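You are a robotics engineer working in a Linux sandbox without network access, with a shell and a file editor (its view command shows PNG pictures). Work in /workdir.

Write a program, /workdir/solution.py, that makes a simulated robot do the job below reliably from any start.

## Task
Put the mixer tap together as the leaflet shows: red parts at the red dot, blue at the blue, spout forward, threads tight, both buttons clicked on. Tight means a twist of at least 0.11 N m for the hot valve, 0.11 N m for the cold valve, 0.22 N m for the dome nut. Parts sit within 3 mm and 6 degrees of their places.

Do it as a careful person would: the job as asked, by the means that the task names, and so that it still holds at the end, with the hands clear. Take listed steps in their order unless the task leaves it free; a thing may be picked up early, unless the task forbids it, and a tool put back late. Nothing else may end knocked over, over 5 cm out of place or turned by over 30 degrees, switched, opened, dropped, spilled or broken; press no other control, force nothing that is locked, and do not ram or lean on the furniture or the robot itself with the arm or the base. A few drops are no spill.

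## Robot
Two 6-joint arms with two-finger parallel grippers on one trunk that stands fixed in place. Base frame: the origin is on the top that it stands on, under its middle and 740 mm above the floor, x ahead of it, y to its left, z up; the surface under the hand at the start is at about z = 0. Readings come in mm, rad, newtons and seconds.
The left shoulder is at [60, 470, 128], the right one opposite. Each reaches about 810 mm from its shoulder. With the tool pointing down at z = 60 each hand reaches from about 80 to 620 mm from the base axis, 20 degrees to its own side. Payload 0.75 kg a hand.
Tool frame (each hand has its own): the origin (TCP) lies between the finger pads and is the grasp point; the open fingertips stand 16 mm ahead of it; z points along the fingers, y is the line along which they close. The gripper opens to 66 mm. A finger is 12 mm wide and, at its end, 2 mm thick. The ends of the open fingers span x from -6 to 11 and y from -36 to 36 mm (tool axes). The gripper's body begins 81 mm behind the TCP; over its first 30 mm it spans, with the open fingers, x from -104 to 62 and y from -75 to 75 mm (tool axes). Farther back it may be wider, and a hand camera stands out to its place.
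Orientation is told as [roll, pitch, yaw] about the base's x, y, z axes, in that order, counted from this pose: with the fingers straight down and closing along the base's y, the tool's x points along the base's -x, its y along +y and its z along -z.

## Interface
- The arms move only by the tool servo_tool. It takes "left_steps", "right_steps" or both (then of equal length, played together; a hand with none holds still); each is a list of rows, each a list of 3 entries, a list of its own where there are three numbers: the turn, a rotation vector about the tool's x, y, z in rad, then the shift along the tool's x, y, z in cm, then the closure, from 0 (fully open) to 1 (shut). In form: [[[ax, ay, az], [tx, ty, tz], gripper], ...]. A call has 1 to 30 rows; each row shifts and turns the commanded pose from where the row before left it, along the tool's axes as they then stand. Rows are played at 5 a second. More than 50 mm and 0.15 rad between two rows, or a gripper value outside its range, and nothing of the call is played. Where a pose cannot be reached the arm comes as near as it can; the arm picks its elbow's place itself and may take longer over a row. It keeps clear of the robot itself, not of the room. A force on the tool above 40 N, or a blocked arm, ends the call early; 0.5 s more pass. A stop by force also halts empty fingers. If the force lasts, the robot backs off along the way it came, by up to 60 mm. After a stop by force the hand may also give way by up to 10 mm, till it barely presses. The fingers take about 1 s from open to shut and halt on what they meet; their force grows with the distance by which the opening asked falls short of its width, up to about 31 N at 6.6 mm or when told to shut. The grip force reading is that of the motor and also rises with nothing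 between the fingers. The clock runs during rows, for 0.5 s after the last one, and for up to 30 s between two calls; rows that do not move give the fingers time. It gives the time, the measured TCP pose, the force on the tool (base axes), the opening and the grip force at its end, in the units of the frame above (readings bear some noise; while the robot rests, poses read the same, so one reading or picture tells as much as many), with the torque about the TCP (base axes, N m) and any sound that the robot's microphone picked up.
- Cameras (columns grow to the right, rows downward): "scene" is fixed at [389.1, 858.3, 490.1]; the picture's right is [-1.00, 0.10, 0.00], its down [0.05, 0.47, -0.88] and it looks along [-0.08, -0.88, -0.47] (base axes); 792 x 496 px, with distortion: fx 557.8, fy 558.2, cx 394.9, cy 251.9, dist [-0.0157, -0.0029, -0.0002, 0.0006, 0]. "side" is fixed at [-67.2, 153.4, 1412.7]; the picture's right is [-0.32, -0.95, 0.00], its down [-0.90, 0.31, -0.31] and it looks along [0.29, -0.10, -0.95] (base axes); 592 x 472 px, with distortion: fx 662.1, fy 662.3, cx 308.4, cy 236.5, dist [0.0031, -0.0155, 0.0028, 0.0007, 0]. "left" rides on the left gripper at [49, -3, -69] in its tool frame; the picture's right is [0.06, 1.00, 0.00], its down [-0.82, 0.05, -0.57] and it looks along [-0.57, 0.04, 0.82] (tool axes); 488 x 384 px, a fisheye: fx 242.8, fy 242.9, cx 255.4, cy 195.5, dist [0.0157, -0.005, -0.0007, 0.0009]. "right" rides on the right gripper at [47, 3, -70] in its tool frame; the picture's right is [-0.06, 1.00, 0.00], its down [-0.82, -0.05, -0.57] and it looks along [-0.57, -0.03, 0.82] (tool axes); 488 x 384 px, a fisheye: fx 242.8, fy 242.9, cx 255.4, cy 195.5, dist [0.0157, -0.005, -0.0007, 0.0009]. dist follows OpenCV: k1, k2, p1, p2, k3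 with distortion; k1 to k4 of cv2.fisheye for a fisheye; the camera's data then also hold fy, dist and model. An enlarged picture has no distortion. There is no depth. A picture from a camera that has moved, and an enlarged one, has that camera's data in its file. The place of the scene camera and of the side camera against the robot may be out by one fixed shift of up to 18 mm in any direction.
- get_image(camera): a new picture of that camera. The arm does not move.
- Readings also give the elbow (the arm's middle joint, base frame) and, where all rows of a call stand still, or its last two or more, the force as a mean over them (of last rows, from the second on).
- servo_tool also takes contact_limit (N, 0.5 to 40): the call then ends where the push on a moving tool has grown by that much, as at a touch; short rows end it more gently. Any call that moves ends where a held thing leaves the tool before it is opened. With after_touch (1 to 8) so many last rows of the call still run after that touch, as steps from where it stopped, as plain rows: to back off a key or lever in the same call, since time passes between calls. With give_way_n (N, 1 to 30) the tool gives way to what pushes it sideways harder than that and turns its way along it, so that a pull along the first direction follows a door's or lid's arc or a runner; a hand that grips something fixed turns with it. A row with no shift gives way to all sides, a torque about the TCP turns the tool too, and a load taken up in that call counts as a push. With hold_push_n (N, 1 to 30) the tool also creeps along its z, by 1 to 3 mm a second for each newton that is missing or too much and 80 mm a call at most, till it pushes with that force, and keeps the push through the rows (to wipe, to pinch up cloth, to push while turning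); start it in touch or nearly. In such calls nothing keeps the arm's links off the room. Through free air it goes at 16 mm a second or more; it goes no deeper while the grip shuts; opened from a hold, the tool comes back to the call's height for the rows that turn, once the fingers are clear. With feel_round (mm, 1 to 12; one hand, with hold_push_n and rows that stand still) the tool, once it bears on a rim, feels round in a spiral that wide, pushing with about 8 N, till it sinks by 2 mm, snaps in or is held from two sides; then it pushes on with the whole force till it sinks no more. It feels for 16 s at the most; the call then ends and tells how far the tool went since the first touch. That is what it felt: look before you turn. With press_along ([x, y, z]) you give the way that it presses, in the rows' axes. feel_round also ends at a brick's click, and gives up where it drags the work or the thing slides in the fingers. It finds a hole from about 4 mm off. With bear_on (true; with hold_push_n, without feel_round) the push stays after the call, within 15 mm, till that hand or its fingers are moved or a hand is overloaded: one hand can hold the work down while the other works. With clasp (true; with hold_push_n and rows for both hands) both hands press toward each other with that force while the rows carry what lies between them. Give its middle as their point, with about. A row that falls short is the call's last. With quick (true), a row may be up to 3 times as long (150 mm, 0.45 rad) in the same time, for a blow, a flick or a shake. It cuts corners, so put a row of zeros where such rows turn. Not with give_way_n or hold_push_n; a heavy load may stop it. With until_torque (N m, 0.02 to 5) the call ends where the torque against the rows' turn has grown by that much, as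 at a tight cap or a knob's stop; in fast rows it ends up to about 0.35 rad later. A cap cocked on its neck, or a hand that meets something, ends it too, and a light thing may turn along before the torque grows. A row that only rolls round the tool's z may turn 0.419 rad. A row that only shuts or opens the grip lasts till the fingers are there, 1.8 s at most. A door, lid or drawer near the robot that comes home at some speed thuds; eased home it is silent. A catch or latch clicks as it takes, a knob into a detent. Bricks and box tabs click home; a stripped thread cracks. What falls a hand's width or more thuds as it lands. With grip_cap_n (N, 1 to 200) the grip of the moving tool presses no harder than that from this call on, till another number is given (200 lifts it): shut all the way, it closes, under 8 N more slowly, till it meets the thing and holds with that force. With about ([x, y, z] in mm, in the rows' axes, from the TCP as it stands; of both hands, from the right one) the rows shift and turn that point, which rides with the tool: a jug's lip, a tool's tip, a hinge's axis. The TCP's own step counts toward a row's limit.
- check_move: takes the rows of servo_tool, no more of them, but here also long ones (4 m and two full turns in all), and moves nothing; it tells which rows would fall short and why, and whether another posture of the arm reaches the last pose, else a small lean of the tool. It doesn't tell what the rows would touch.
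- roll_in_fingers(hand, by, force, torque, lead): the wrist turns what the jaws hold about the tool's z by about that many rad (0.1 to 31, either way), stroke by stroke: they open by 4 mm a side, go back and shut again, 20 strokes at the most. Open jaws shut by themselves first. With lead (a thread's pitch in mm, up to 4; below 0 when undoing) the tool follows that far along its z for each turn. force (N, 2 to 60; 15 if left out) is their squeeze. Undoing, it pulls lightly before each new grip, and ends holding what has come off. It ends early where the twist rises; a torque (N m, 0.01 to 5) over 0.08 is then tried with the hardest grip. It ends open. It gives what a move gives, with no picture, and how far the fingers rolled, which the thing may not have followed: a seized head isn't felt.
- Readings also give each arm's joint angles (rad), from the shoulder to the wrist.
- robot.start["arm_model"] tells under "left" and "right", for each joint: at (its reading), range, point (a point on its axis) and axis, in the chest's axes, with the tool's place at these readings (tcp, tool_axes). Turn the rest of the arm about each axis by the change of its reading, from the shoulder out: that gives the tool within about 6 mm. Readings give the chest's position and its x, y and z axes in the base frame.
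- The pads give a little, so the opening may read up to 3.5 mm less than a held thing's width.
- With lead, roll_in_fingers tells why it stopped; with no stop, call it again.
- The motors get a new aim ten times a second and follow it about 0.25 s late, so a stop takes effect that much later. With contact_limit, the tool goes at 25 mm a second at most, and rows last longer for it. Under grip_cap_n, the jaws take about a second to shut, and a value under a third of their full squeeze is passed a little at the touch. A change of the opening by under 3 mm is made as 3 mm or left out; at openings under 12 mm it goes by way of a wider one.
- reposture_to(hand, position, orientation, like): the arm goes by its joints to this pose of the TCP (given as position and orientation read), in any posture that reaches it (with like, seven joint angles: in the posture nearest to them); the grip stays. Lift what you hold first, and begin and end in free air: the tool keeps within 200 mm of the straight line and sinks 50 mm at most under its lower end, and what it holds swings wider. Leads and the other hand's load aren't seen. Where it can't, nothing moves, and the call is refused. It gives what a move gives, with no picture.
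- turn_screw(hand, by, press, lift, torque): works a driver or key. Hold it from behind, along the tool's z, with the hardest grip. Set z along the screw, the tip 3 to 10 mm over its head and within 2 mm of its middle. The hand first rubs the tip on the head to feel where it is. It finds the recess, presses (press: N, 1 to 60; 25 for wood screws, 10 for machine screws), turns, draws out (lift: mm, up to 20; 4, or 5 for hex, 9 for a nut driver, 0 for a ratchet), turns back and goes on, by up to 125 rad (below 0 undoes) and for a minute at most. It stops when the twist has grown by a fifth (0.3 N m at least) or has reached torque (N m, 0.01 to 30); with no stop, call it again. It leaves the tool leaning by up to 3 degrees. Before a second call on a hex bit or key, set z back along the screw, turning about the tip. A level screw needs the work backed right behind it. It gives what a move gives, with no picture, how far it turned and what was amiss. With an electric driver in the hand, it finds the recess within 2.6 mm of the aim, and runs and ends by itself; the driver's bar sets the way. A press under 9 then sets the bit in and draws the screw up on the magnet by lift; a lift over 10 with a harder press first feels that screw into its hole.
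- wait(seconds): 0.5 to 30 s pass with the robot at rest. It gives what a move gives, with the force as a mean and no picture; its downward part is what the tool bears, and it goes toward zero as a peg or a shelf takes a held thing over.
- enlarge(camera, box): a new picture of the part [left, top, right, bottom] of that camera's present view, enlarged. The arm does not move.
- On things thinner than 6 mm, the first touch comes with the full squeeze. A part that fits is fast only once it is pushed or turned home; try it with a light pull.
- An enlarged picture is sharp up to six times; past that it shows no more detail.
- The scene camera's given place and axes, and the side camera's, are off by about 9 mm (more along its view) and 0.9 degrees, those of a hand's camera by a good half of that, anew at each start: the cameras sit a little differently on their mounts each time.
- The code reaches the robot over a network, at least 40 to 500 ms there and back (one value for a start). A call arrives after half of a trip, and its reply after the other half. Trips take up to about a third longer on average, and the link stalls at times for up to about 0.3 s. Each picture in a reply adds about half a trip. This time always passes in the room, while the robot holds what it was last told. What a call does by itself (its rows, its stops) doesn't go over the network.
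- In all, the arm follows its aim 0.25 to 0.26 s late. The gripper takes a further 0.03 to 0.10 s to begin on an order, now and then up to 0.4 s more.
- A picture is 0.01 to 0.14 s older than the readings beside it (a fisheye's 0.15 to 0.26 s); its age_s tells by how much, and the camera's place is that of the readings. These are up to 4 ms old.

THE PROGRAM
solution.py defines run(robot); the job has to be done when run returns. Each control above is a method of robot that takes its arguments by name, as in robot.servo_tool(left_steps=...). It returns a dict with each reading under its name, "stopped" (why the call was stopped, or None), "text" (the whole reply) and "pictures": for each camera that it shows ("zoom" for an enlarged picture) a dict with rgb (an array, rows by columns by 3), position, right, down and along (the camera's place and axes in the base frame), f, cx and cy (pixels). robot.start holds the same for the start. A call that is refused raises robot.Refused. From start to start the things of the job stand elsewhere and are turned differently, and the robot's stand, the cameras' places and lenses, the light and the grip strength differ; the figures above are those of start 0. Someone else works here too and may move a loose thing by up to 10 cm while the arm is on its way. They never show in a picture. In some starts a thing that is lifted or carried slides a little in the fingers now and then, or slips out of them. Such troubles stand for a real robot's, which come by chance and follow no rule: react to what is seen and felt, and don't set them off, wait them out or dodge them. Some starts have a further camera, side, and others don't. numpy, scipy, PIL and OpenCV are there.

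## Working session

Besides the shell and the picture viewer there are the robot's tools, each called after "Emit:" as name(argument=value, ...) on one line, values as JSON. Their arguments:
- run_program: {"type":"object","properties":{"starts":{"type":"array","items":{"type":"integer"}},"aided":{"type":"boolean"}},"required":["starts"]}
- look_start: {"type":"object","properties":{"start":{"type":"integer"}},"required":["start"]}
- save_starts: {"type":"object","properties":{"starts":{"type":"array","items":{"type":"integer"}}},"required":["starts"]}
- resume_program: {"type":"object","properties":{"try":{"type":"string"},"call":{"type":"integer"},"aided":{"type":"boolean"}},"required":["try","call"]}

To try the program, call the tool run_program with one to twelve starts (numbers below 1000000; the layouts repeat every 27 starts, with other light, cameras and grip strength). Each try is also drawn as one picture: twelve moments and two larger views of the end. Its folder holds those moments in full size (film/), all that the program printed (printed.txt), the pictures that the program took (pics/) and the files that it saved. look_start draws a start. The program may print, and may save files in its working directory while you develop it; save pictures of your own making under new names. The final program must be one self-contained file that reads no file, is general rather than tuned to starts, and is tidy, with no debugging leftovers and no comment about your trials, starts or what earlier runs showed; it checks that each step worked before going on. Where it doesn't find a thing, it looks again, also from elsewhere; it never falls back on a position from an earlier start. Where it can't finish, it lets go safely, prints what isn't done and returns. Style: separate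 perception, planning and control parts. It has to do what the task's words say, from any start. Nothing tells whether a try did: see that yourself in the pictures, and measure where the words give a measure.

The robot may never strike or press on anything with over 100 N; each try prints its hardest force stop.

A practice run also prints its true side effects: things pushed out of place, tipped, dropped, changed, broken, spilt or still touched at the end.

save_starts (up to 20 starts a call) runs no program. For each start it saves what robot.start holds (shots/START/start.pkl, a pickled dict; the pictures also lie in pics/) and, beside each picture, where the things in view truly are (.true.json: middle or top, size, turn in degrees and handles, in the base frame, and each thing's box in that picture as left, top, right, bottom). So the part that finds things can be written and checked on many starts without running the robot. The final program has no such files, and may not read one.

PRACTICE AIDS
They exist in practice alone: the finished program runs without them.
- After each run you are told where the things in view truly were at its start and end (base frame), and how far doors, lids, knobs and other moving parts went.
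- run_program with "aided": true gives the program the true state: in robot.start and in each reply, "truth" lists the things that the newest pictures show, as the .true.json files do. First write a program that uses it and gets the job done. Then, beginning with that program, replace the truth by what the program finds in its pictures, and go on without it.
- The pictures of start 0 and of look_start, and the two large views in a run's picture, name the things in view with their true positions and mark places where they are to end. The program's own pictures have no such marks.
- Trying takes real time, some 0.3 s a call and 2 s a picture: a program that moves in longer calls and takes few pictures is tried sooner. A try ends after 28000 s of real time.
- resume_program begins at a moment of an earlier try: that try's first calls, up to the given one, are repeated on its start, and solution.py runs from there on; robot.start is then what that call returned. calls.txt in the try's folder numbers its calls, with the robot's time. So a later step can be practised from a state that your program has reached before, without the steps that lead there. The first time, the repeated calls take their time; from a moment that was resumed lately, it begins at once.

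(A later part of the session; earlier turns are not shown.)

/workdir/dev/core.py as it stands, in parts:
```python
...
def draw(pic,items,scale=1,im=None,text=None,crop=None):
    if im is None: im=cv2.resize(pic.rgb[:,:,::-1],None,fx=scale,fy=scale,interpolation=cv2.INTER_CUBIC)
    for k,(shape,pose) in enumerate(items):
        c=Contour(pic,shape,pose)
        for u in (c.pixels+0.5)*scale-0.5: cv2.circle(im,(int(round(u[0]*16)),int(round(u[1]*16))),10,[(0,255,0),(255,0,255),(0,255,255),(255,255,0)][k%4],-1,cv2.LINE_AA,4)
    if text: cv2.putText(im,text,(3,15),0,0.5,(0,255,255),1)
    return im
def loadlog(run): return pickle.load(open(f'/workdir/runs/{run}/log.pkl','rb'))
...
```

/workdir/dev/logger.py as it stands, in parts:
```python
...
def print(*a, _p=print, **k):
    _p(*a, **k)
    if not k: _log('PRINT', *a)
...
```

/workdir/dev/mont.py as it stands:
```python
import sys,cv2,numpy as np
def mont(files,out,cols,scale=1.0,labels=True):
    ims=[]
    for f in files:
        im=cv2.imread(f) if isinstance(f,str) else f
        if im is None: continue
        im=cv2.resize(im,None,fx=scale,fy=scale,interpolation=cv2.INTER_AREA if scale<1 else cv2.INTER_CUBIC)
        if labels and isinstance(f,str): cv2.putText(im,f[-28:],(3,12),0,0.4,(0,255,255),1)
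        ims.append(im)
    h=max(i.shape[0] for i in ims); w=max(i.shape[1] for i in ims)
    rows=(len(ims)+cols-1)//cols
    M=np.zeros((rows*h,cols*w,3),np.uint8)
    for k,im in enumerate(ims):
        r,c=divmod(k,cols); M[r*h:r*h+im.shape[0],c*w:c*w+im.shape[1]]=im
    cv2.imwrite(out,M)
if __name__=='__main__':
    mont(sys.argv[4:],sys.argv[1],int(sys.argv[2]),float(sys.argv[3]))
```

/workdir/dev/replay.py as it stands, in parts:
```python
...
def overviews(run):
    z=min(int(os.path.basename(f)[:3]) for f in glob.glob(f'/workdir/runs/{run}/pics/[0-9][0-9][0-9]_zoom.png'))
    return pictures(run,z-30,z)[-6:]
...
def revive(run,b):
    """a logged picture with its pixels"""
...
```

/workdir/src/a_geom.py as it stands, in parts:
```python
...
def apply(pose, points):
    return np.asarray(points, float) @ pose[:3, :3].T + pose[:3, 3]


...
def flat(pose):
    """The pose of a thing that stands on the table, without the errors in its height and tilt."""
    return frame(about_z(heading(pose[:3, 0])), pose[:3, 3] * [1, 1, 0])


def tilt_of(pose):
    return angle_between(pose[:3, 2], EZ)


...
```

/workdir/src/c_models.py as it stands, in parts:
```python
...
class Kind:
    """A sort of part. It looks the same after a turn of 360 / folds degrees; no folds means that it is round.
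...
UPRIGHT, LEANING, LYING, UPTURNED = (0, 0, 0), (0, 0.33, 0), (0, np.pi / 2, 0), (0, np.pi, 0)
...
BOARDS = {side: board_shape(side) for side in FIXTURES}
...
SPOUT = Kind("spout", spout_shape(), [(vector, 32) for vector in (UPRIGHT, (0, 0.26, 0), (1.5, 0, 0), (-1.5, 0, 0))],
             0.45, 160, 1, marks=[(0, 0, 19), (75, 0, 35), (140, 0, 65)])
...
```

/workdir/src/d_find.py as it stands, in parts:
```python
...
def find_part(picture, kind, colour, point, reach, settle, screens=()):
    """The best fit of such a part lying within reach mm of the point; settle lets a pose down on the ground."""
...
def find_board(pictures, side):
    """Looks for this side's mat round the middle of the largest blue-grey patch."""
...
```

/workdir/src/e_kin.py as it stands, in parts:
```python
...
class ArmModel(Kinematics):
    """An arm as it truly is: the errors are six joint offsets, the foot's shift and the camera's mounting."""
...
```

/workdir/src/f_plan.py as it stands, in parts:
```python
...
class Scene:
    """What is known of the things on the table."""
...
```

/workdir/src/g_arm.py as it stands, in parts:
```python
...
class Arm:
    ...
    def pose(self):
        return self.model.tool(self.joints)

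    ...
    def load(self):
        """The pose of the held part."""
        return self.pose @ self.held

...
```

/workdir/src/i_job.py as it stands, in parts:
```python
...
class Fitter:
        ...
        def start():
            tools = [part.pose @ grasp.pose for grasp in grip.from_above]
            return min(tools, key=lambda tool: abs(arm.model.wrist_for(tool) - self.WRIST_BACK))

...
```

```bash
cd /workdir && cat src/a_geom.py | sed -n 1,289p
```

```text
from functools import cached_property, lru_cache
from itertools import chain, product

import cv2
import numpy as np
from scipy.spatial import ConvexHull
from scipy.spatial.transform import Rotation

cv2.setNumThreads(1)

# ======================================================================================
# Geometry
# ======================================================================================

EX, EY, EZ = np.eye(3)
TOOL_DOWN = np.diag([-1.0, 1.0, -1.0])


def unit(v):
    v = np.asarray(v, float)
    return v / (np.linalg.norm(v, axis=-1, keepdims=True) + 1e-12)


def norm(v):
    return float(np.linalg.norm(v))


def wrap(angle, period=2 * np.pi):
    return (angle + period / 2) % period - period / 2


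def rot(vector):
    return cv2.Rodrigues(np.array(vector, float))[0]


def rotvec(matrix):
    return Rotation.from_matrix(matrix[:3, :3]).as_rotvec()


def frame(rotation=None, position=(0, 0, 0)):
    pose = np.eye(4)
    if rotation is not None:
        pose[:3, :3] = rotation[:3, :3]
    pose[:3, 3] = position
    return pose


def shift(x=0.0, y=0.0, z=0.0):
    return frame(None, (x, y, z))


def turn(vector):
    return frame(rot(vector))


def inverse(pose):
    return frame(pose[:3, :3].T, -pose[:3, :3].T @ pose[:3, 3])


def apply(pose, points):
    return np.asarray(points, float) @ pose[:3, :3].T + pose[:3, 3]


def moved(pose, offset):
    return frame(pose, pose[:3, 3] + offset)


def about_y(angle):
    c, s = np.cos(angle), np.sin(angle)
    return np.array([[c, 0, s], [0, 1, 0], [-s, 0, c]])


def about_z(angle):
    c, s = np.cos(angle), np.sin(angle)
    return np.array([[c, -s, 0], [s, c, 0], [0, 0, 1]])


def along(z, position=(0, 0, 0), x=None):
    """A frame with this z axis, and its x axis as near as can be to x."""
    z = unit(z)
    if x is None or norm(np.cross(x, z)) < 1e-6:
        x = EX if abs(z[0]) < 0.9 else EY
    y = unit(np.cross(z, x))
    return frame(np.column_stack([np.cross(y, z), y, z]), position)


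def angle_between(a, b):
    return float(np.arctan2(norm(np.cross(a, b)), np.dot(a, b)))


def heading(vector):
    return float(np.arctan2(vector[1], vector[0]))


def level(angle):
    return np.array([np.cos(angle), np.sin(angle), 0.0])


def flat(pose):
    """The pose of a thing that stands on the table, without the errors in its height and tilt."""
    return frame(about_z(heading(pose[:3, 0])), pose[:3, 3] * [1, 1, 0])


def tilt_of(pose):
    return angle_between(pose[:3, 2], EZ)


def difference(a, b):
    """Shift and turn, in the outer axes, that take pose a to pose b."""
    return np.r_[b[:3, 3] - a[:3, 3], rotvec(b[:3, :3] @ a[:3, :3].T)]


def nudged(pose, step):
    return frame(rot(step[3:]) @ pose[:3, :3], pose[:3, 3] + step[:3])


def box_corners(xs, ys, zs):
    return np.array([(x, y, z) for x in xs for y in ys for z in zs], float)


class Shape:
    """A rigid model: cone frusta and convex hulls, with the edges that show on them."""

    def __init__(self, spacing=1.5):
        self.spacing = spacing
        self.frusta = np.zeros((0, 10))
        self.hulls = []
        self.corners = np.zeros((0, 3))
        self.edges = np.zeros((0, 10))
        self.flanks = np.zeros((0, 10))

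    def _add_edges(self, points, tangents, outward, weight):
        count = len(points)
        rows = np.column_stack([points, np.broadcast_to(tangents, (count, 3)),
                                np.broadcast_to(outward, (count, 3)), np.full(count, weight)])
        self.edges = np.vstack([self.edges, rows])

    def circle(self, radius, z, pose=np.eye(4), outward=(0.0, 1.0), weight=1.0):
        count = 8 * max(2, round(2 * np.pi * round(radius) / self.spacing / 8))
        angles = np.arange(count) * 2 * np.pi / count
        radial = np.column_stack([np.cos(angles), np.sin(angles), 0 * angles])
        axes = pose[:3, :3].T
        self._add_edges(apply(pose, radial * radius + EZ * z), np.cross(EZ, radial) @ axes,
                        (radial * outward[0] + EZ * outward[1]) @ axes, weight)
        return self

    def mouth(self, radius, z, bore, depth, pose=np.eye(4)):
        """The two edges of the chamfer at the top of a hole."""
        return self.circle(radius, z, pose).circle(bore, z - depth, pose, (-2, 0.5))

    def line(self, a, b, outward, weight=1.0, count=None):
        a, b = np.array(a, float), np.array(b, float)
        count = count or max(1, round(norm(b - a) / self.spacing))
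        share = (np.arange(count)[:, None] + 0.5) / count
        self._add_edges(a + share * (b - a), unit(b - a), unit(outward), weight)
        return self

    def lathe(self, profile, pose=np.eye(4), rims=None, weight=1.0, bore=0.0):
        """A turned solid or tube. The profile lists (radius, z) upward; rims names its sharp corners."""
        profile = np.array(profile, float)
        outline = np.vstack([[0, profile[0, 1]], profile, [0, profile[-1, 1]]])
        normals = unit(np.diff(outline, axis=0)[:, ::-1] * [1, -1])
        for k in range(len(profile)) if rims is None else rims:
            self.circle(*profile[k], pose, unit(normals[k] + normals[k + 1]), weight)
        for (r0, z0), (r1, z1) in zip(profile, profile[1:]):
            if z1 - z0 < 1e-6:
                continue
            origin, axis = apply(pose, EZ * z0), pose[:3, 2]
            self.frusta = np.vstack([self.frusta, np.r_[origin, axis, z1 - z0, r0, r1, bore]])
            count = max(1, round(np.hypot(z1 - z0, r1 - r0) / self.spacing))
            for share in (np.arange(count) + 0.5) / count:
                for side in (-1, 1):
                    row = np.r_[origin + axis * share * (z1 - z0), axis, r0 + share * (r1 - r0),
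                                (r1 - r0) / (z1 - z0), side, weight]
                    self.flanks = np.vstack([self.flanks, row])
        return self

    def rod(self, a, b, radius, weight=1.0):
        a, b = np.array(a, float), np.array(b, float)
        return self.lathe([(radius, 0), (radius, norm(b - a))], along(b - a, a), (), weight)

    def hull(self, points):
        self.hulls.append(np.unique(ConvexHull(points).equations.round(6), axis=0))
        self.corners = np.vstack([self.corners, points])
        return self

    def prism(self, corners, z0, z1, top=1.0, sides=1.0, bottom=1.0):
        """An upright prism on corners listed anticlockwise, with weights for its edges."""
        corners = np.column_stack([corners, np.zeros(len(corners))])
        self.hull(np.vstack([corners + EZ * z0, corners + EZ * z1]))
        faces = unit(np.cross(np.roll(corners, -1, 0) - corners, EZ))
        for k, (a, b) in enumerate(zip(corners, np.roll(corners, -1, 0))):
            if top:
                self.line(a + EZ * z1, b + EZ * z1, faces[k] + EZ, top)
            if bottom:
                self.line(a + EZ * z0, b + EZ * z0, faces[k] - EZ, bottom)
            if sides:
                self.line(a + EZ * z0, a + EZ * z1, faces[k] + faces[k - 1], sides)
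        return self

    def include(self, other, pose=np.eye(4), weight=1.0):
        """Adds another shape; with no weight it only hides what lies behind it."""
        axes, back = pose[:3, :3].T, inverse(pose)
        frusta, edges, flanks = other.frusta.copy(), other.edges.copy(), other.flanks.copy()
        for rows in (frusta, edges, flanks):
            rows[:, :3], rows[:, 3:6] = apply(pose, rows[:, :3]), rows[:, 3:6] @ axes
        edges[:, 6:9] = edges[:, 6:9] @ axes
        edges[:, 9] *= weight
        flanks[:, 9] *= weight
        self.frusta = np.vstack([self.frusta, frusta])
        self.hulls += [planes @ back for planes in other.hulls]
        self.corners = np.vstack([self.corners, apply(pose, other.corners)])
        if weight:
            self.edges = np.vstack([self.edges, edges])
            self.flanks = np.vstack([self.flanks, flanks])
        return self

    def hides(self, points, eye):
        """Which of the points lie behind this shape, seen from the eye."""
        rays = eye - points
        hidden = np.zeros(len(points), bool)
        if len(self.frusta):
            origin, axis = self.frusta[:, :3], self.frusta[:, 3:6]
            length, r0, r1, bore = self.frusta[:, 6:].T
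            z = points @ axis.T - (origin * axis).sum(1)
            dz = rays @ axis.T
            dz[np.abs(dz) < 1e-9] = 1e-9
            t0, t1 = -z / dz, (length - z) / dz
            near, far = np.maximum(np.minimum(t0, t1), 0), np.minimum(np.maximum(t0, t1), 1)
            a = (rays * rays).sum(1)[:, None] - dz * dz
            b = (points * rays).sum(1)[:, None] - rays @ origin.T - z * dz
            c = (points * points).sum(1)[:, None] - 2 * points @ origin.T + (origin * origin).sum(1) - z * z
            blocked = (near < far) & (np.maximum((a * near + 2 * b) * near, (a * far + 2 * b) * far) + c >= bore ** 2)
            slope = (r1 - r0) / length
            radius, growth = r0 + slope * z, slope * dz
            a, b, c = a - growth * growth, b - radius * growth, c - radius * radius
            inside = np.zeros(z.shape, bool)
            for t in (near, far, np.clip(-b / np.maximum(a, 1e-9), near, far)):
                inside |= (a * t + 2 * b) * t + c < 0
            hidden |= (inside & blocked).any(1)
        for planes in self.hulls:
            height, rate = points @ planes[:, :3].T + planes[:, 3], rays @ planes[:, :3].T
            rate[np.abs(rate) < 1e-9] = 1e-9
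            t = -height / rate
            hidden |= np.where(rate < 0, t, 0).max(1).clip(0) < np.where(rate > 0, t, 1).min(1).clip(None, 1)
        return hidden

    def distance(self, points):
        """About how far each point is from the shape; below zero inside it."""
        gaps = np.full(len(points), 1e3)
        if len(self.frusta):
            origin, axis = self.frusta[:, :3], self.frusta[:, 3:6]
            length, r0, r1 = self.frusta[:, 6:9].T
            z = points @ axis.T - (origin * axis).sum(1)
            square = (points * points).sum(1)[:, None] - 2 * points @ origin.T + (origin * origin).sum(1)
            out = np.sqrt(np.maximum(square - z * z, 0)) - r0 - (r1 - r0) * (z / length).clip(0, 1)
            past = np.maximum(-z, z - length)
            gaps = (np.hypot(out.clip(0), past.clip(0)) + np.maximum(out, past).clip(None, 0)).min(1)
        for planes in self.hulls:
            gaps = np.minimum(gaps, (points @ planes[:, :3].T + planes[:, 3]).max(1))
        return gaps

    def cloud(self, spacing=5.0):
        """Points all over the round surfaces and along the edges."""
        points = [self.corners, self.edges[::max(1, int(spacing / self.spacing)), :3]]
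        for row in self.frusta:
            length, r0, r1 = row[6:9]
            angles = np.linspace(0, 2 * np.pi, max(6, int(2 * np.pi * max(r0, r1) / spacing)), endpoint=False)
            ring, base = np.column_stack([np.cos(angles), np.sin(angles), 0 * angles]), along(row[3:6], row[:3])
            for share in np.linspace(0, 1, int(length / spacing / 1.5) + 2):
                points.append(apply(base, ring * (r0 + share * (r1 - r0)) + EZ * share * length))
        points = np.vstack(points)
        return points[np.unique((points / spacing * 2).round(), axis=0, return_index=True)[1]]

    def outline(self, eye):
        """All edge and silhouette samples: points, tangents, lifted test points, weights."""
        centre, axis = self.flanks[:, :3], self.flanks[:, 3:6]
        radius, slope, side, weight = self.flanks[:, 6:].T
        height = ((eye - centre) * axis).sum(1)
        across = eye - centre - axis * height[:, None]
        cosine = (radius + slope * height) / (np.linalg.norm(across, axis=1) + 1e-9)
        weight = weight * (np.abs(cosine) < 0.97)
        cosine = cosine.clip(-1, 1)[:, None]
        across = unit(across)
        radial = across * cosine + np.cross(axis, across) * side[:, None] * np.sqrt(1 - cosine ** 2)
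        points = np.vstack([self.edges[:, :3], centre + radial * radius[:, None]])
        tangents = np.vstack([self.edges[:, 3:6], unit(axis + radial * slope[:, None])])
        outward = np.vstack([self.edges[:, 6:9], radial])
        return points, tangents, points + 0.25 * outward, np.r_[self.edges[:, 9], weight]
```

```bash
cd /workdir && python - <<'E'
import json,glob
for s in range(27):
    for f in sorted(glob.glob(f'shots/{s}/pics/*true.json')):
        d=json.load(open(f))
        L=d if isinstance(d,list) else d.get('things',d)
        x=[t for t in L if 'spout' in str(t.get('name',''))] if isinstance(L,list) else [(k,v) for k,v in L.items() if 'spout' in k]
        if x: print(s,str(x[0])[:260]); break
E
```

```text
0 {'name': 'swivel spout', 'centre': [359.0, -405.0, 22.0], 'size': [40.0, 182.0, 86.0], 'yaw': -41.0, 'tilt': 86, 'foot_top_z': [-13.0, 57.0], 'box': [1, 111, 59, 156]}
1 {'name': 'swivel spout', 'centre': [370.0, -469.0, 33.0], 'size': [40.0, 182.0, 86.0], 'yaw': -168.0, 'tilt': 10, 'foot_top_z': [-26.0, 92.0], 'box': [-17, 108, -9, 123]}
2 {'name': 'swivel spout', 'centre': [290.0, -346.0, 51.0], 'size': [40.0, 182.0, 86.0], 'yaw': -85.0, 'tilt': 0, 'foot_top_z': [8.0, 94.0], 'box': [-21, 105, 4, 151]}
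3 {'name': 'swivel spout', 'centre': [383.0, -504.0, 16.0], 'size': [40.0, 182.0, 86.0], 'yaw': 14.0, 'tilt': 90, 'foot_top_z': [-10.0, 41.0], 'box': [-24, 131, 4, 188]}
4 {'name': 'swivel spout', 'centre': [352.0, -448.0, 51.0], 'size': [40.0, 182.0, 86.0], 'yaw': -86.0, 'tilt': 0, 'foot_top_z': [8.0, 94.0], 'box': [-23, 143, -1, 185]}
5 {'name': 'swivel spout', 'centre': [368.0, -471.0, 36.0], 'size': [40.0, 182.0, 86.0], 'yaw': 58.0, 'tilt': 18, 'foot_top_z': [-33.0, 106.0], 'box': [-23, 90, 8, 179]}
6 {'name': 'swivel spout', 'centre': [339.0, -387.0, 19.0], 'size': [40.0, 182.0, 86.0], 'yaw': -74.0, 'tilt': 90, 'foot_top_z': [-1.0, 40.0], 'box': [-17, 100, -5, 123]}
7 {'name': 'swivel spout', 'centre': [382.0, -358.0, 38.0], 'size': [40.0, 182.0, 86.0], 'yaw': 84.0, 'tilt': 14, 'foot_top_z': [-26.0, 102.0], 'box': [-14, 103, 35, 193]}
8 {'name': 'swivel spout', 'centre': [329.0, -319.0, 38.0], 'size': [40.0, 182.0, 86.0], 'yaw': 57.0, 'tilt': 14, 'foot_top_z': [-25.0, 101.0]}
9 {'name': 'swivel spout', 'centre': [342.0, -407.0, 51.0], 'size': [40.0, 182.0, 86.0], 'yaw': -90.0, 'tilt': 0, 'foot_top_z': [8.0, 94.0], 'box': [-23, 124, 0, 171]}
10 {'name': 'swivel spout', 'centre': [348.0, -476.0, 51.0], 'size': [40.0, 182.0, 86.0], 'yaw': -86.0, 'tilt': 0, 'foot_top_z': [8.0, 94.0], 'box': [-24, 108, 28, 194]}
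11 {'name': 'swivel spout', 'centre': [332.0, -478.0, 33.0], 'size': [40.0, 182.0, 86.0], 'yaw': -172.0, 'tilt': 10, 'foot_top_z': [-26.0, 92.0], 'box': [-19, 113, 0, 136]}
12 {'name': 'swivel spout', 'centre': [341.0, -417.0, 51.0], 'size': [40.0, 182.0, 86.0], 'yaw': -91.0, 'tilt': 0, 'foot_top_z': [8.0, 94.0], 'box': [-23, 104, 21, 175]}
13 {'name': 'swivel spout', 'centre': [369.0, -440.0, 36.0], 'size': [40.0, 182.0, 86.0], 'yaw': -4.0, 'tilt': 18, 'foot_top_z': [-33.0, 106.0], 'box': [-23, 143, 12, 176]}
14 {'name': 'swivel spout', 'centre': [298.0, -348.0, 51.0], 'size': [40.0, 182.0, 86.0], 'yaw': -88.0, 'tilt': 0, 'foot_top_z': [8.0, 94.0], 'box': [-22, 136, -11, 160]}
15 {'name': 'swivel spout', 'centre': [327.0, -459.0, 33.0], 'size': [40.0, 182.0, 86.0], 'yaw': 144.0, 'tilt': 11, 'foot_top_z': [-26.0, 93.0], 'box': [-21, 127, 3, 150]}
16 {'name': 'swivel spout', 'centre': [283.0, -391.0, 36.0], 'size': [40.0, 182.0, 86.0], 'yaw': 16.0, 'tilt': 18, 'foot_top_z': [-33.0, 106.0]}
17 {'name': 'swivel spout', 'centre': [319.0, -465.0, 51.0], 'size': [40.0, 182.0, 86.0], 'yaw': -98.0, 'tilt': 0, 'foot_top_z': [8.0, 94.0], 'box': [-23, 122, 8, 176]}
18 {'name': 'swivel spout', 'centre': [343.0, -346.0, 51.0], 'size': [40.0, 182.0, 86.0], 'yaw': -93.0, 'tilt': 0, 'foot_top_z': [8.0, 94.0], 'box': [-20, 91, 45, 185]}
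19 {'name': 'swivel spout', 'centre': [343.0, -320.0, 51.0], 'size': [40.0, 182.0, 86.0], 'yaw': -74.0, 'tilt': 0, 'foot_top_z': [8.0, 94.0], 'box': [-22, 54, 70, 173]}
20 {'name': 'swivel spout', 'centre': [355.0, -323.0, 51.0], 'size': [40.0, 182.0, 86.0], 'yaw': -87.0, 'tilt': 0, 'foot_top_z': [8.0, 94.0], 'box': [-23, 45, 50, 169]}
21 {'name': 'swivel spout', 'centre': [320.0, -371.0, 51.0], 'size': [40.0, 182.0, 86.0], 'yaw': -85.0, 'tilt': 0, 'foot_top_z': [8.0, 94.0], 'box': [-22, 108, 5, 158]}
22 {'name': 'swivel spout', 'centre': [339.0, -425.0, 51.0], 'size': [40.0, 182.0, 86.0], 'yaw': -90.0, 'tilt': 0, 'foot_top_z': [8.0, 94.0], 'box': [-22, 135, -11, 162]}
23 {'name': 'swivel spout', 'centre': [352.0, -443.0, 51.0], 'size': [40.0, 182.0, 86.0], 'yaw': -92.0, 'tilt': 0, 'foot_top_z': [8.0, 94.0], 'box': [-23, 131, 4, 182]}
24 {'name': 'swivel spout', 'centre': [348.0, -422.0, 51.0], 'size': [40.0, 182.0, 86.0], 'yaw': -88.0, 'tilt': 0, 'foot_top_z': [8.0, 94.0], 'box': [-23, 107, 13, 169]}
25 {'name': 'swivel spout', 'centre': [339.0, -425.0, 51.0], 'size': [40.0, 182.0, 86.0], 'yaw': -90.0, 'tilt': 0, 'foot_top_z': [8.0, 94.0], 'box': [-23, 120, 2, 171]}
26 {'name': 'swivel spout', 'centre': [337.0, -464.0, 35.0], 'size': [40.0, 182.0, 86.0], 'yaw': 103.0, 'tilt': 21, 'foot_top_z': [-28.0, 98.0], 'box': [-23, 164, -20, 176]}
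```

```bash
cd /workdir && cat > tmp/sp1.py <<'E'
import sys; sys.path.insert(0,'/workdir/dev')
from replay import *
import time
run='034_start80'; d=loadlog(run)
F=[f for f in d['fits'] if f[0]=='find' and f[2]=='spout']
pics=overviews(run)
sc=Scene([ArmModel(pickle.load(open('/workdir/shots/0/start.pkl','rb')),h) for h in ('left','right')])
sc.body=d['body']
for side in (1,-1):
    f=find_board([p for p in pics if (p.hand=='left')==(side==1)],side); sc.furniture[BOARDS[side]]=flat(f.pose); print(f.score,f.pose[:3,3])
def variants():
    yield 'old',SPOUT
    yield 'new',Kind("spout", SPOUT.shape, [(vector, 32) for vector in (UPRIGHT, (0, 0.26, 0),(0.28,0.24,0),(-0.28,0.24,0), (1.5, 0, 0), (-1.5, 0, 0))],0.45, 160, 1, marks=[(0, 0, 19), (75, 0, 35), (140, 0, 65)])
ims=[]
for f in F[:5]:
    p=revive(run,f[1])
    for n,K in variants():
        t=time.time(); r=find_part(p,K,None,f[4],40,sc.settle,())
        print(p.n,n,f'{r.score:.2f} {r.support:.0f}',apply(r.pose,K.centre),round(tilt_of(r.pose)*57),r.pose[2,:3],f'{time.time()-t:.1f}s')
        if n=='new': ims.append(draw(p,[(K.shape,r.pose)],1.5))
for k,im in enumerate(ims): cv2.imwrite(f'tmp/x{k}.png',im)
E
python tmp/sp1.py && python dev/mont.py tmp/m.png 2 1.0 tmp/x0.png tmp/x1.png tmp/x3.png
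```

```text
0.696482013226236 [325.89 268.76  -1.95]
0.6903437732392371 [ 371.42 -333.09   -1.79]
59 old 0.42 182 [ 331.98 -467.15   38.78] 15 [-0.27  0.02  0.96] 0.8s
59 new 0.49 213 [ 333.65 -469.69   26.95] 27 [-0.32  0.33  0.89] 1.2s
62 old 0.46 128 [ 329.47 -463.44   25.62] 19 [-0.31  0.12  0.94] 0.8s
62 new 0.55 90 [ 295.48 -464.71   49.57] 1 [-0.02  0.01  1.  ] 1.1s
65 old 0.54 92 [ 320.04 -464.26   15.44] 29 [-0.49  0.08  0.87] 0.8s
65 new 0.52 106 [ 336.39 -465.23   19.67] 32 [-0.43  0.31  0.85] 1.1s
68 old 0.45 114 [ 302.43 -462.91   25.87] 21 [-0.37 -0.    0.93] 0.8s
68 new 0.62 278 [ 334.79 -465.24   32.77] 23 [-0.24  0.31  0.92] 1.2s
71 old 0.55 81 [ 328.56 -463.1    14.77] 29 [-0.49 -0.03  0.87] 0.8s
71 new 0.55 80 [ 329.14 -463.02   15.08] 29 [-0.48 -0.03  0.87] 1.1s
```

View /workdir/tmp/m.png

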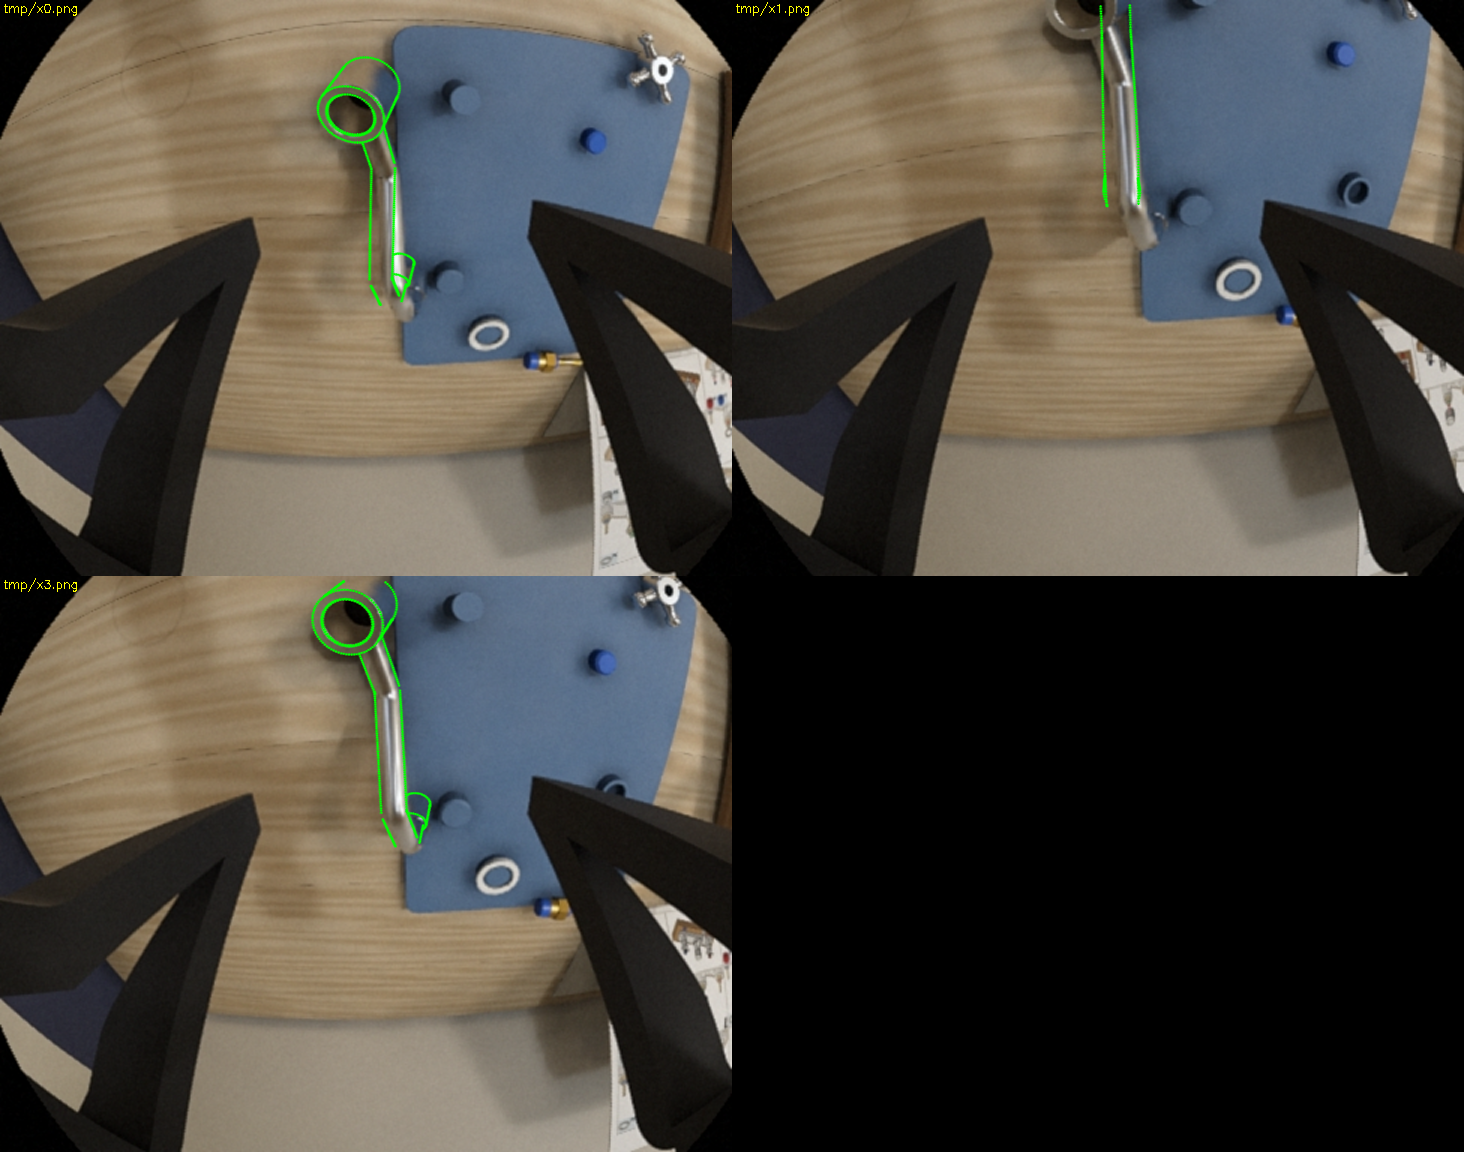

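```bash
cd /workdir && grep -h "inspect.*-> ('spout'" runs/02[0-9]*/log.txt runs/03*/log.txt | cut -c1-190; echo; grep -h "inspect" runs/029*/log.txt runs/03*/log.txt | grep -v "> ('spout'" | grep -o "spout 0\.[0-9]* [0-9]*" | awk '$2>0.42 && $3>130' | sort -k3 -n | tail -30 | tr '\n' ';'; echo; for r in runs/029* runs/03*; do echo -n "$r $(grep -c 'inspect' $r/log.txt) / "; done
```

```text
[50 112s] inspect [ 439.9 -482.5   20. ] -> ('spout', array([ 426.8, -469.4,    5.7]), 3) ['spout 0.77 224', 'nut 0.62 188', 'shroud 0.45 136']
[41 94s] inspect [ 378.6 -319.2   20. ] -> ('spout', array([ 406.2, -311.1,    6.5]), 4) ['spout 0.59 198', 'nut 0.43 136', 'shroud 0.46 101']
[43 93s] inspect [ 384.1 -351.5   20. ] -> ('spout', array([ 370. , -338.5,    4.4]), 2) ['spout 0.76 230', 'nut 0.64 209', 'shroud 0.46 134']
[41 97s] inspect [ 374.7 -335.1   20. ] -> ('spout', array([ 383.2, -330.2,   26.5]), 99) ['spout 0.46 186', 'nut 0.47 148', 'shroud 0.36 105']
[358 690s] inspect [ 359.1 -335.3   20. ] -> ('spout', array([ 379. , -327.6,   25.5]), 86) ['spout 0.67 300', 'nut 0.48 154', 'shroud 0.31 93']
[364 703s] inspect [ 361.2 -335.3   20. ] -> ('spout', array([ 379. , -327.4,   25. ]), 86) ['spout 0.64 288', 'nut 0.47 152', 'shroud 0.31 92']
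[370 716s] inspect [ 359.3 -335.3   20. ] -> ('spout', array([ 378.4, -325. ,   27.7]), 89) ['spout 0.47 205', 'nut 0.47 152', 'shroud 0.31 94']
[376 730s] inspect [ 359.8 -335.9   20. ] -> ('spout', array([ 385.3, -327. ,   28.9]), 99) ['spout 0.47 203', 'nut 0.47 152', 'shroud 0.33 99']
[382 743s] inspect [ 359.2 -333.7   20. ] -> ('spout', array([ 385.5, -327. ,   28.5]), 100) ['spout 0.49 207', 'nut 0.47 151', 'shroud 0.33 102']
[388 756s] inspect [ 359.7 -333.5   20. ] -> ('spout', array([ 385.4, -326.9,   28.8]), 100) ['spout 0.48 202', 'nut 0.47 151', 'shroud 0.31 95']
[394 769s] inspect [ 359.6 -336.2   20. ] -> ('spout', array([ 379. , -327.4,   25.1]), 86) ['spout 0.64 282', 'nut 0.47 153', 'shroud 0.33 100']
[43 103s] inspect [ 384.2 -351.8   20. ] -> ('spout', array([ 371.7, -338.6,    5.9]), 1) ['spout 0.75 228', 'nut 0.63 197', 'shroud 0.45 134']
[51 110s] inspect [ 440.8 -445.    20. ] -> ('spout', array([ 434.7, -435.1,    6.7]), 11) ['spout 0.77 219', 'nut 0.66 205', 'shroud 0.50 153']
[53 124s] inspect [ 395.7 -501.1   20. ] -> ('spout', array([ 299.6, -426.5,   14.3]), 15) ['spout 0.68 199', 'nut 0.42 94', 'shroud 0.37 82']
[47 105s] inspect [ 440.1 -475.5   20. ] -> ('spout', array([ 433. , -466.6,    5.1]), 10) ['spout 0.81 229', 'nut 0.74 195', 'shroud 0.49 145']
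[51 116s] inspect [ 348.1 -424.3   20. ] -> ('spout', array([ 281.6, -527.4,    0.2]), 9) ['spout 0.48 208', 'shroud 0.38 112', 'nut 0.33 105']
[432 732s] inspect [ 307.8 -503.3   20. ] -> ('spout', array([ 311.7, -474.8,   18.6]), 89) ['spout 0.57 210', 'nut 0.52 128', 'shroud 0.47 107']
[47 110s] inspect [ 291.7 -330.2   20. ] -> ('spout', array([ 401.2, -445.1,   18.1]), 91) ['spout 0.67 302', 'nut 0.33 78', 'handle 0.24 75']
[44 100s] inspect [ 346.7 -471.7   20. ] -> ('spout', array([ 389.9, -474.3,    5.5]), 2) ['spout 0.69 241', 'shroud 0.47 99', 'nut 0.40 97']
[50 112s] inspect [ 329.2 -436.5   20. ] -> ('spout', array([ 410.7, -425.8,    3. ]), 3) ['spout 0.70 274', 'nut 0.47 143', 'shroud 0.45 126']
[44 97s] inspect [ 350.3 -332.6   20. ] -> ('spout', array([ 377.8, -324.7,   25. ]), 86) ['spout 0.60 272', 'nut 0.48 156', 'shroud 0.33 102']
[53 113s] inspect [ 393.  -495.2   20. ] -> ('spout', array([ 300.1, -425.5,   13.7]), 14) ['spout 0.65 210', 'nut 0.35 105', 'shroud 0.35 75']
[48 106s] inspect [ 378.2 -422.9   20. ] -> ('spout', array([ 382.1, -542.1,   11.1]), 15) ['spout 0.59 264', 'shroud 0.46 119', 'nut 0.39 95']
[50 118s] inspect [ 413.1 -363.    20. ] -> ('spout', array([ 304.9, -349. ,    7.8]), 11) ['spout 0.73 208', 'shroud 0.48 110', 'nut 0.43 109']
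[41 98s] inspect [ 381.8 -340.7   20. ] -> ('spout', array([ 264.8, -273.9,   12.4]), 14) ['spout 0.74 299', 'nut 0.44 112', 'shroud 0.41 121']
[47 96s] inspect [ 435.8 -404.7   20. ] -> ('spout', array([ 422. , -406.5,    4.8]), 11) ['spout 0.79 212', 'nut 0.66 213', 'shroud 0.46 136']
[50 105s] inspect [ 343.5 -414.7   20. ] -> ('spout', array([ 347.7, -554. ,    1.8]), 10) ['spout 0.70 307', 'ring 0.19 72', 'handle 0.19 61']
[48 102s] inspect [ 438.5 -418.9   20. ] -> ('spout', array([ 422. , -416.5,    5.3]), 7) ['spout 0.82 228', 'nut 0.68 204', 'shroud 0.46 138']
[47 105s] inspect [ 403.3 -371.1   20. ] -> ('spout', array([ 374.9, -356.3,   13. ]), 19) ['spout 0.68 303', 'nut 0.58 149', 'shroud 0.36 116']
[45 100s] inspect [ 389.9 -354.7   20. ] -> ('spout', array([ 376.4, -339.6,    6.3]), 2) ['spout 0.77 233', 'nut 0.59 183', 'shroud 0.48 143']
[44 108s] inspect [ 277.3 -315.6   20. ] -> ('spout', array([ 255.2, -314.4,   10.3]), 16) ['spout 0.70 318', 'nut 0.59 161', 'shroud 0.45 133']
[40 103s] inspect [ 392.9 -354.1   20. ] -> ('spout', array([ 414.8, -352.3,    6.4]), 4) ['spout 0.68 230', 'nut 0.62 205', 'shroud 0.47 136']
[42 112s] inspect [ 400.6 -324.2   20. ] -> ('spout', array([ 428.5, -322.3,    9. ]), 1) ['spout 0.71 250', 'nut 0.46 145', 'shroud 0.44 121']
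[51 107s] inspect [ 431.6 -430.5   20. ] -> ('spout', array([ 427. , -417.7,    4.2]), 13) ['spout 0.75 214', 'nut 0.58 179', 'shroud 0.48 143']
[46 106s] inspect [ 390.4 -366.5   20. ] -> ('spout', array([ 403.1, -362.6,    7.2]), 3) ['spout 0.63 207', 'nut 0.60 191', 'shroud 0.42 129']
[47 110s] inspect [ 427.8 -417.    20. ] -> ('spout', array([ 420.3, -423.8,    3.8]), 10) ['spout 0.81 227', 'nut 0.69 223', 'shroud 0.43 127']
[47 112s] inspect [ 431.  -455.3   20. ] -> ('spout', array([ 424.7, -449.7,    5.5]), 12) ['spout 0.83 240', 'nut 0.67 213', 'shroud 0.49 145']
[45 95s] inspect [ 380.8 -423.4   20. ] -> ('spout', array([ 416.5, -419. ,   14.5]), 16) ['spout 0.62 210', 'nut 0.41 100', 'shroud 0.43 88']
[47 120s] inspect [ 329.7 -435.4   20. ] -> ('spout', array([ 412.4, -425.4,    3.4]), 2) ['spout 0.73 282', 'nut 0.48 124', 'shroud 0.35 82']
[47 98s] inspect [ 437.8 -408.7   20. ] -> ('spout', array([ 421.9, -405.5,    4.8]), 8) ['spout 0.76 207', 'nut 0.77 200', 'shroud 0.45 130']
[43 95s] inspect [ 390.2 -354.5   20. ] -> ('spout', array([ 376.6, -339.7,    7.2]), 1) ['spout 0.82 250', 'nut 0.65 205', 'shroud 0.47 140']

spout 0.43 131;spout 0.44 133;spout 0.44 137;spout 0.43 138;spout 0.44 139;spout 0.48 139;spout 0.43 141;spout 0.49 146;spout 0.49 150;spout 0.53 177;spout 0.46 192;
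runs/029_start55 33 / runs/029_start61 13 / runs/029_start62 14 / runs/029_start63 149 / runs/029_start65 13 / runs/029_start66 13 / runs/030_start67 15 / runs/030_start68 37 / runs/030_start70 13 / runs/030_start72 13 / runs/030_start74 14 / runs/030_start93 16 / runs/031_start68  / runs/032_start75 43 / runs/032_start76 14 / runs/033_start76  / runs/034_start77 15 / runs/034_start78 14 / runs/034_start79 15 / runs/034_start80 30 / runs/034_start90 13 / runs/034_start95 14 / grep: runs/031_start68/log.txt: No such file or directory
grep: runs/033_start76/log.txt: No such file or directory
```

```bash
cd /workdir && for k in "slide spout" "fit spout"; do echo "$k"; for r in runs/027* runs/028* runs/029* runs/030* runs/032* runs/034*; do [ -f $r/log.txt ] && echo "$(basename $r): $(grep "$k" $r/log.txt | awk '{printf "%s/%s ", $5,$6}')"; done; done | cut -c1-200
```

```text
slide spout
028_start30: 0.17/56 0.66/152 
028_start33: 0.49/195 
028_start44: 0.58/126 
028_start52: 0.40/165 
028_start54: 0.66/210 
028_start59: 0.58/127 
029_start55: 0.61/146 
029_start61: 0.45/183 
029_start62: 0.60/239 
029_start63: 0.46/146 
029_start65: 0.60/196 
029_start66: 0.50/203 
030_start67: 0.44/173 
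030_start68: 
030_start70: 0.74/235 
030_start72: 0.50/205 
030_start74: 0.50/165 
030_start93: 0.42/169 
032_start75: 0.49/140 
032_start76: 0.69/235 
034_start77: 0.48/199 
034_start78: 0.58/146 
034_start79: 0.47/196 
034_start80: 0.25/73 0.26/84 0.24/72 0.25/69 0.26/68 0.24/80 0.26/75 0.25/76 0.27/66 0.29/69 0.25/81 0.27/65 0.25/71 0.29/74 
034_start90: 0.49/171 
034_start95: 0.55/223 
fit spout
028_start30: 0.27/100 0.65/269 0.62/160 0.59/162 0.63/175 0.71/146 0.64/125 0.69/134 
028_start33: 0.72/282 0.77/215 0.68/274 0.72/316 0.74/213 0.75/214 0.80/227 0.69/164 0.64/175 0.71/201 
028_start44: 0.50/229 0.67/212 0.66/210 0.64/205 0.63/207 0.65/209 0.60/119 0.52/113 0.68/106 
028_start52: 0.69/288 0.71/201 0.69/195 0.68/195 0.69/196 0.71/205 0.67/282 0.56/158 0.66/180 
028_start54: 0.67/291 0.74/226 0.63/266 0.68/248 0.65/171 0.66/167 0.65/166 0.64/156 0.65/122 0.61/146 
028_start59: 0.72/330 0.65/236 0.62/221 0.61/220 0.75/98 0.70/102 0.74/107 
029_start55: 0.70/290 0.74/228 0.73/225 0.72/220 0.65/126 0.66/126 0.62/133 
029_start61: 0.61/285 0.70/211 0.71/216 0.74/225 0.68/263 0.61/150 0.72/192 0.75/210 
029_start62: 0.78/353 0.75/234 0.75/233 0.78/243 0.66/151 0.59/164 0.64/154 
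029_start63: 0.75/279 0.72/213 0.72/210 0.71/208 
029_start65: 0.74/302 0.73/239 0.70/232 0.69/229 0.70/130 0.67/132 0.70/138 
029_start66: 0.74/307 0.70/212 0.67/207 0.69/207 
030_start67: 0.67/307 0.71/230 0.66/215 0.66/219 0.67/240 0.61/153 0.61/160 0.61/154 
030_start68: 
030_start70: 0.73/328 0.75/253 0.72/242 0.72/245 0.63/160 0.69/129 0.70/166 
030_start72: 0.73/302 0.69/205 0.67/200 0.69/206 0.68/131 0.74/163 0.74/163 
030_start74: 0.69/294 0.74/227 0.75/216 0.76/224 0.70/160 0.69/146 0.74/161 
030_start93: 0.65/242 0.68/299 0.64/208 0.63/203 0.63/203 0.54/214 0.55/167 0.70/169 0.53/151 
032_start75: 0.47/207 0.63/191 0.62/190 0.62/193 0.58/116 0.54/140 0.54/143 
032_start76: 0.53/224 0.69/238 0.66/225 0.68/236 0.71/182 0.60/184 
034_start77: 0.78/277 0.74/300 0.72/212 0.71/208 0.73/212 0.61/177 0.57/163 0.57/149 
034_start78: 0.74/268 0.64/277 0.76/222 0.74/215 0.74/215 0.66/134 0.55/122 0.67/110 
034_start79: 0.74/301 0.70/214 0.71/218 0.70/214 0.63/169 0.64/175 0.70/186 
034_start80: 0.36/98 0.19/36 0.36/110 0.19/45 0.38/91 0.21/76 0.36/88 0.20/54 0.38/97 0.24/78 0.36/109 0.19/54 0.39/94 0.21/77 0.35/106 0.28/75 0.40/96 0.18/63 0.38/101 0.17/37 0.36/112 0.30/93 0.37/9
034_start90: 0.72/272 0.73/213 0.72/210 0.73/215 0.36/85 0.72/141 0.72/146 0.74/155 
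034_start95: 0.64/294 0.69/244 0.69/248 0.71/255 0.74/177 0.66/200 0.63/193 
```

```bash
cd /workdir && awk -F'[][ ]' '$2>=330 && $2<=385' runs/034_start79/log.txt | cut -c1-170
```

```text
[330 697s]    sweep l 27 off [-0.  -1.8  2.3 -0.   0.2 -0.2] mrad [ -0.  11. -28.   4.  17.  -3.]
[332 697s]    tap 0.76 595 [-0.4  0.  -1.   0.1  0.1 -0.2] at [206.6 -20.2   1. ]
[332 697s]    fit ring 0.73 240 [ 0.1 -1.8 -1.5 -0.3  0.2 -0. ]
[332 697s]   in hand l w38.4 F[-3.1, 11.5, -4.1] lie [-1.4  2.9 96.4] tilt 0.6 yaw 45
[336 702s]    tap 0.80 616 [-0.   0.  -0.1  0.1 -0.   0.1] at [206.6 -20.2   0.9]
[336 702s]    fit ring 0.79 253 [-0.2  0.3 -0.5  0.1 -0.   0. ]
[336 702s]   in hand l w38.4 F[3.9, -13.0, 2.5] lie [ 1.9 -1.  63.9] tilt 0.3 yaw 45
[337 705s]   trim [ 0.4 -0.1] l w38.4 F[3.8, -13.0, 2.1] lie [ 0.4  0.  64. ] tilt 0.6 yaw 45
[339 707s]    fit ring 0.87 241 [-0.1 -0.4  0.2 -8.2 -4.2  0.1]
[339 707s]   in hand l w38.4 F[2.9, -11.4, 6.5] lie [ 1.5 -0.8 56.3] tilt 10.4 yaw 45
[339 707s] PRINT Trying again: the lower glide ring does not go on
[339 707s] == recover real 894
[341 710s] ===== install lower glide ring real 899
[341 710s] == offer  lower glide ring real 899
[342 714s]    sweep l 13 off [-0.2  0.6  0.4 -0.1  0.  -0.1] mrad [-0. -5.  7.  1. -3. -3.]
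[344 714s]    tap 0.74 759 [ 0.7  1.5 -0.6 -0.1  0.2  0. ] at [207.4 -18.7   0.3]
[344 714s]    fit ring 0.78 264 [-0.6  0.6 -0.2  0.8 -0.4  0.2]
[344 714s]   in hand l w38.2 F[-4.8, 12.6, -4.5] lie [ 1.6  1.2 95.4] tilt 0.9 yaw 104
[348 719s]    tap 0.78 776 [ 0.1  0.3 -0.  -0.  -0.   0. ] at [207.5 -18.4   0.3]
[348 719s]    fit ring 0.82 277 [ 0.   0.2  0.1 -0.1 -0.4  0.1]
[348 719s]   in hand l w38.2 F[5.0, -13.9, 2.5] lie [ 0.3  0.6 65.3] tilt 0.2 yaw 105
[349 721s]   trim [-0.2 -0.3] l w38.2 F[4.4, -13.6, 2.1] lie [-0.1 -0.4 64.1] tilt 0.3 yaw 105
[351 723s]    fit ring 0.87 275 [-0.2 -0.2  0.   0.3  1.2  0. ]
[351 723s]   in hand l w38.2 F[3.7, -13.2, 6.0] lie [ 0.4 -1.2 58.2] tilt 0.8 yaw 105
[351 723s]   feel from l w38.2 F[3.7, -13.2, 6.0] lie [ 0.4 -1.2 58.2] tilt 0.8 yaw 105
[352 730s] STOPPED stopped in row 2 (left hand): it sank and bears again, or is held from two sides; the commanded pose
[352 730s]   feel to l w38.2 F[2.2, -5.0, 4.8] lie [-0.7 -0.1  3.1] tilt 0.9 yaw 104
[353 730s]    fit ring 0.88 119 [-0.1 -0.1 -0.3  1.2  8.5 -0.4]
[353 730s]   in hand l w38.2 F[2.2, -5.0, 4.8] lie [-0.6  0.1  2.9] tilt 9.0 yaw 104
[353 730s] PRINT Trying again: the lower glide ring does not go on
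[353 730s] == recover real 932
[355 736s] ===== install lower glide ring real 941
[355 736s] == offer  lower glide ring real 941
[356 739s]    sweep l 12 off [ 0.1  0.3 -3.6  0.4  0.1  0.2] mrad [-0.  4.  5. -0. -1.  4.]
[358 739s]    tap 0.77 585 [-1.  -1.6  0.7  0.1 -0.1 -0.1] at [206.5 -20.    1. ]
[358 739s]    fit ring 0.73 251 [-0.1 -1.1  1.  -2.8  0.7  0. ]
[358 739s]   in hand l w38.0 F[2.7, -6.6, 0.3] lie [-0.8 -1.5 91.4] tilt 2.5 yaw 45
[362 744s]    tap 0.79 616 [-0.1 -0.  -0.1  0.1  0.1  0. ] at [206.4 -20.    0.9]
[362 744s]    fit ring 0.81 264 [ 0.2  0.4 -0.3  0.6  0.6 -0. ]
[362 744s]   in hand l w38.0 F[1.1, -1.7, 2.9] lie [ 0.2 -0.  64.4] tilt 0.8 yaw 45
[362 744s]   trim [ 0.2 -0.1] l w38.0 F[1.1, -1.7, 2.9] lie [ 0.2 -0.  64.4] tilt 0.8 yaw 45
[364 748s]    fit ring 0.89 181 [ 0.1 -0.2 -0.1  0.2  0.   0. ]
[364 748s]   in hand l w38.0 F[1.0, -2.9, 2.8] lie [ 0.1  0.1 49.7] tilt 1.1 yaw 44
[366 753s]   push 2.0 l w38.0 F[-0.8, 3.5, 0.2] lie [-0.7  0.1  1.5] tilt 0.0 yaw 45
[368 756s]   grip 52 l w52.1 F[0.2, 0.4, -0.6]
[370 763s]    sweep l 17 off [ 0.6  0.7 -3.6  0.3 -0.3 -0. ] mrad [ 1.  2.  9. -7. -7.  1.]
[372 763s]    tap 0.76 772 [ 0.6 -0.4  1.2 -0.2 -0.2  0. ] at [207.  -20.4   2.1]
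[372 763s]    slide ring 0.73 139 [-0.3 -0.1  0.5  0.2 -0.4  2. ]
[372 763s]   on tap lower glide ring [0.2 0.2 0.6] tilt 0.4 yaw 47
[372 763s] ===== install spout real 982
[372 763s]  pick spout right at [ 412.4 -425.4    3.4] tilt 2 hold (33, 4.5) lean 0 open 56
[373 770s]    sweep l 21 off [ 1.7 -1.  -2.  -0.2  0.1 -0.1] mrad [-0.  6.  3.  4. -7. -2.]
[374 774s]    sweep r 19 off [-2.7  1.7 -1.9 -0.1  0.2  0. ] mrad [ 6. -3. 11. -1. -5.  6.]
[375 774s]    fit spout 0.74 301 [-1.9  0.8  1.7 -1.3 -1.3  0.6]
[377 778s]   trim [0.6 0.5] r w56.1 F[0.4, -0.1, 2.6]
[379 781s]   grip 0 r w39.7 F[-2.2, -2.4, 3.6]
[379 781s]   closed off by [-0.5  1.1  0.1  0.1 -0.2 -0.2]
[380 783s] == offer  spout real 1002
[382 792s]    sweep r 33 off [-1.1  1.6 -2.6 -0.3  0.1  0.1] mrad [ 3.  9. -6.  0.  3.  1.]
[384 792s]    tap 0.71 369 [-0.5  5.5  0.2  0.2  0.4  0.1] at [206.5 -14.9   2.3]
[384 792s]    fit spout 0.70 214 [-0.2  1.   0.4 -0.8 -0.4  0.4]
[384 792s]   in hand r w39.7 F[-3.6, -10.2, -7.2] lie [ 0.8  3.2 87.7] tilt 1.4 yaw 0
```

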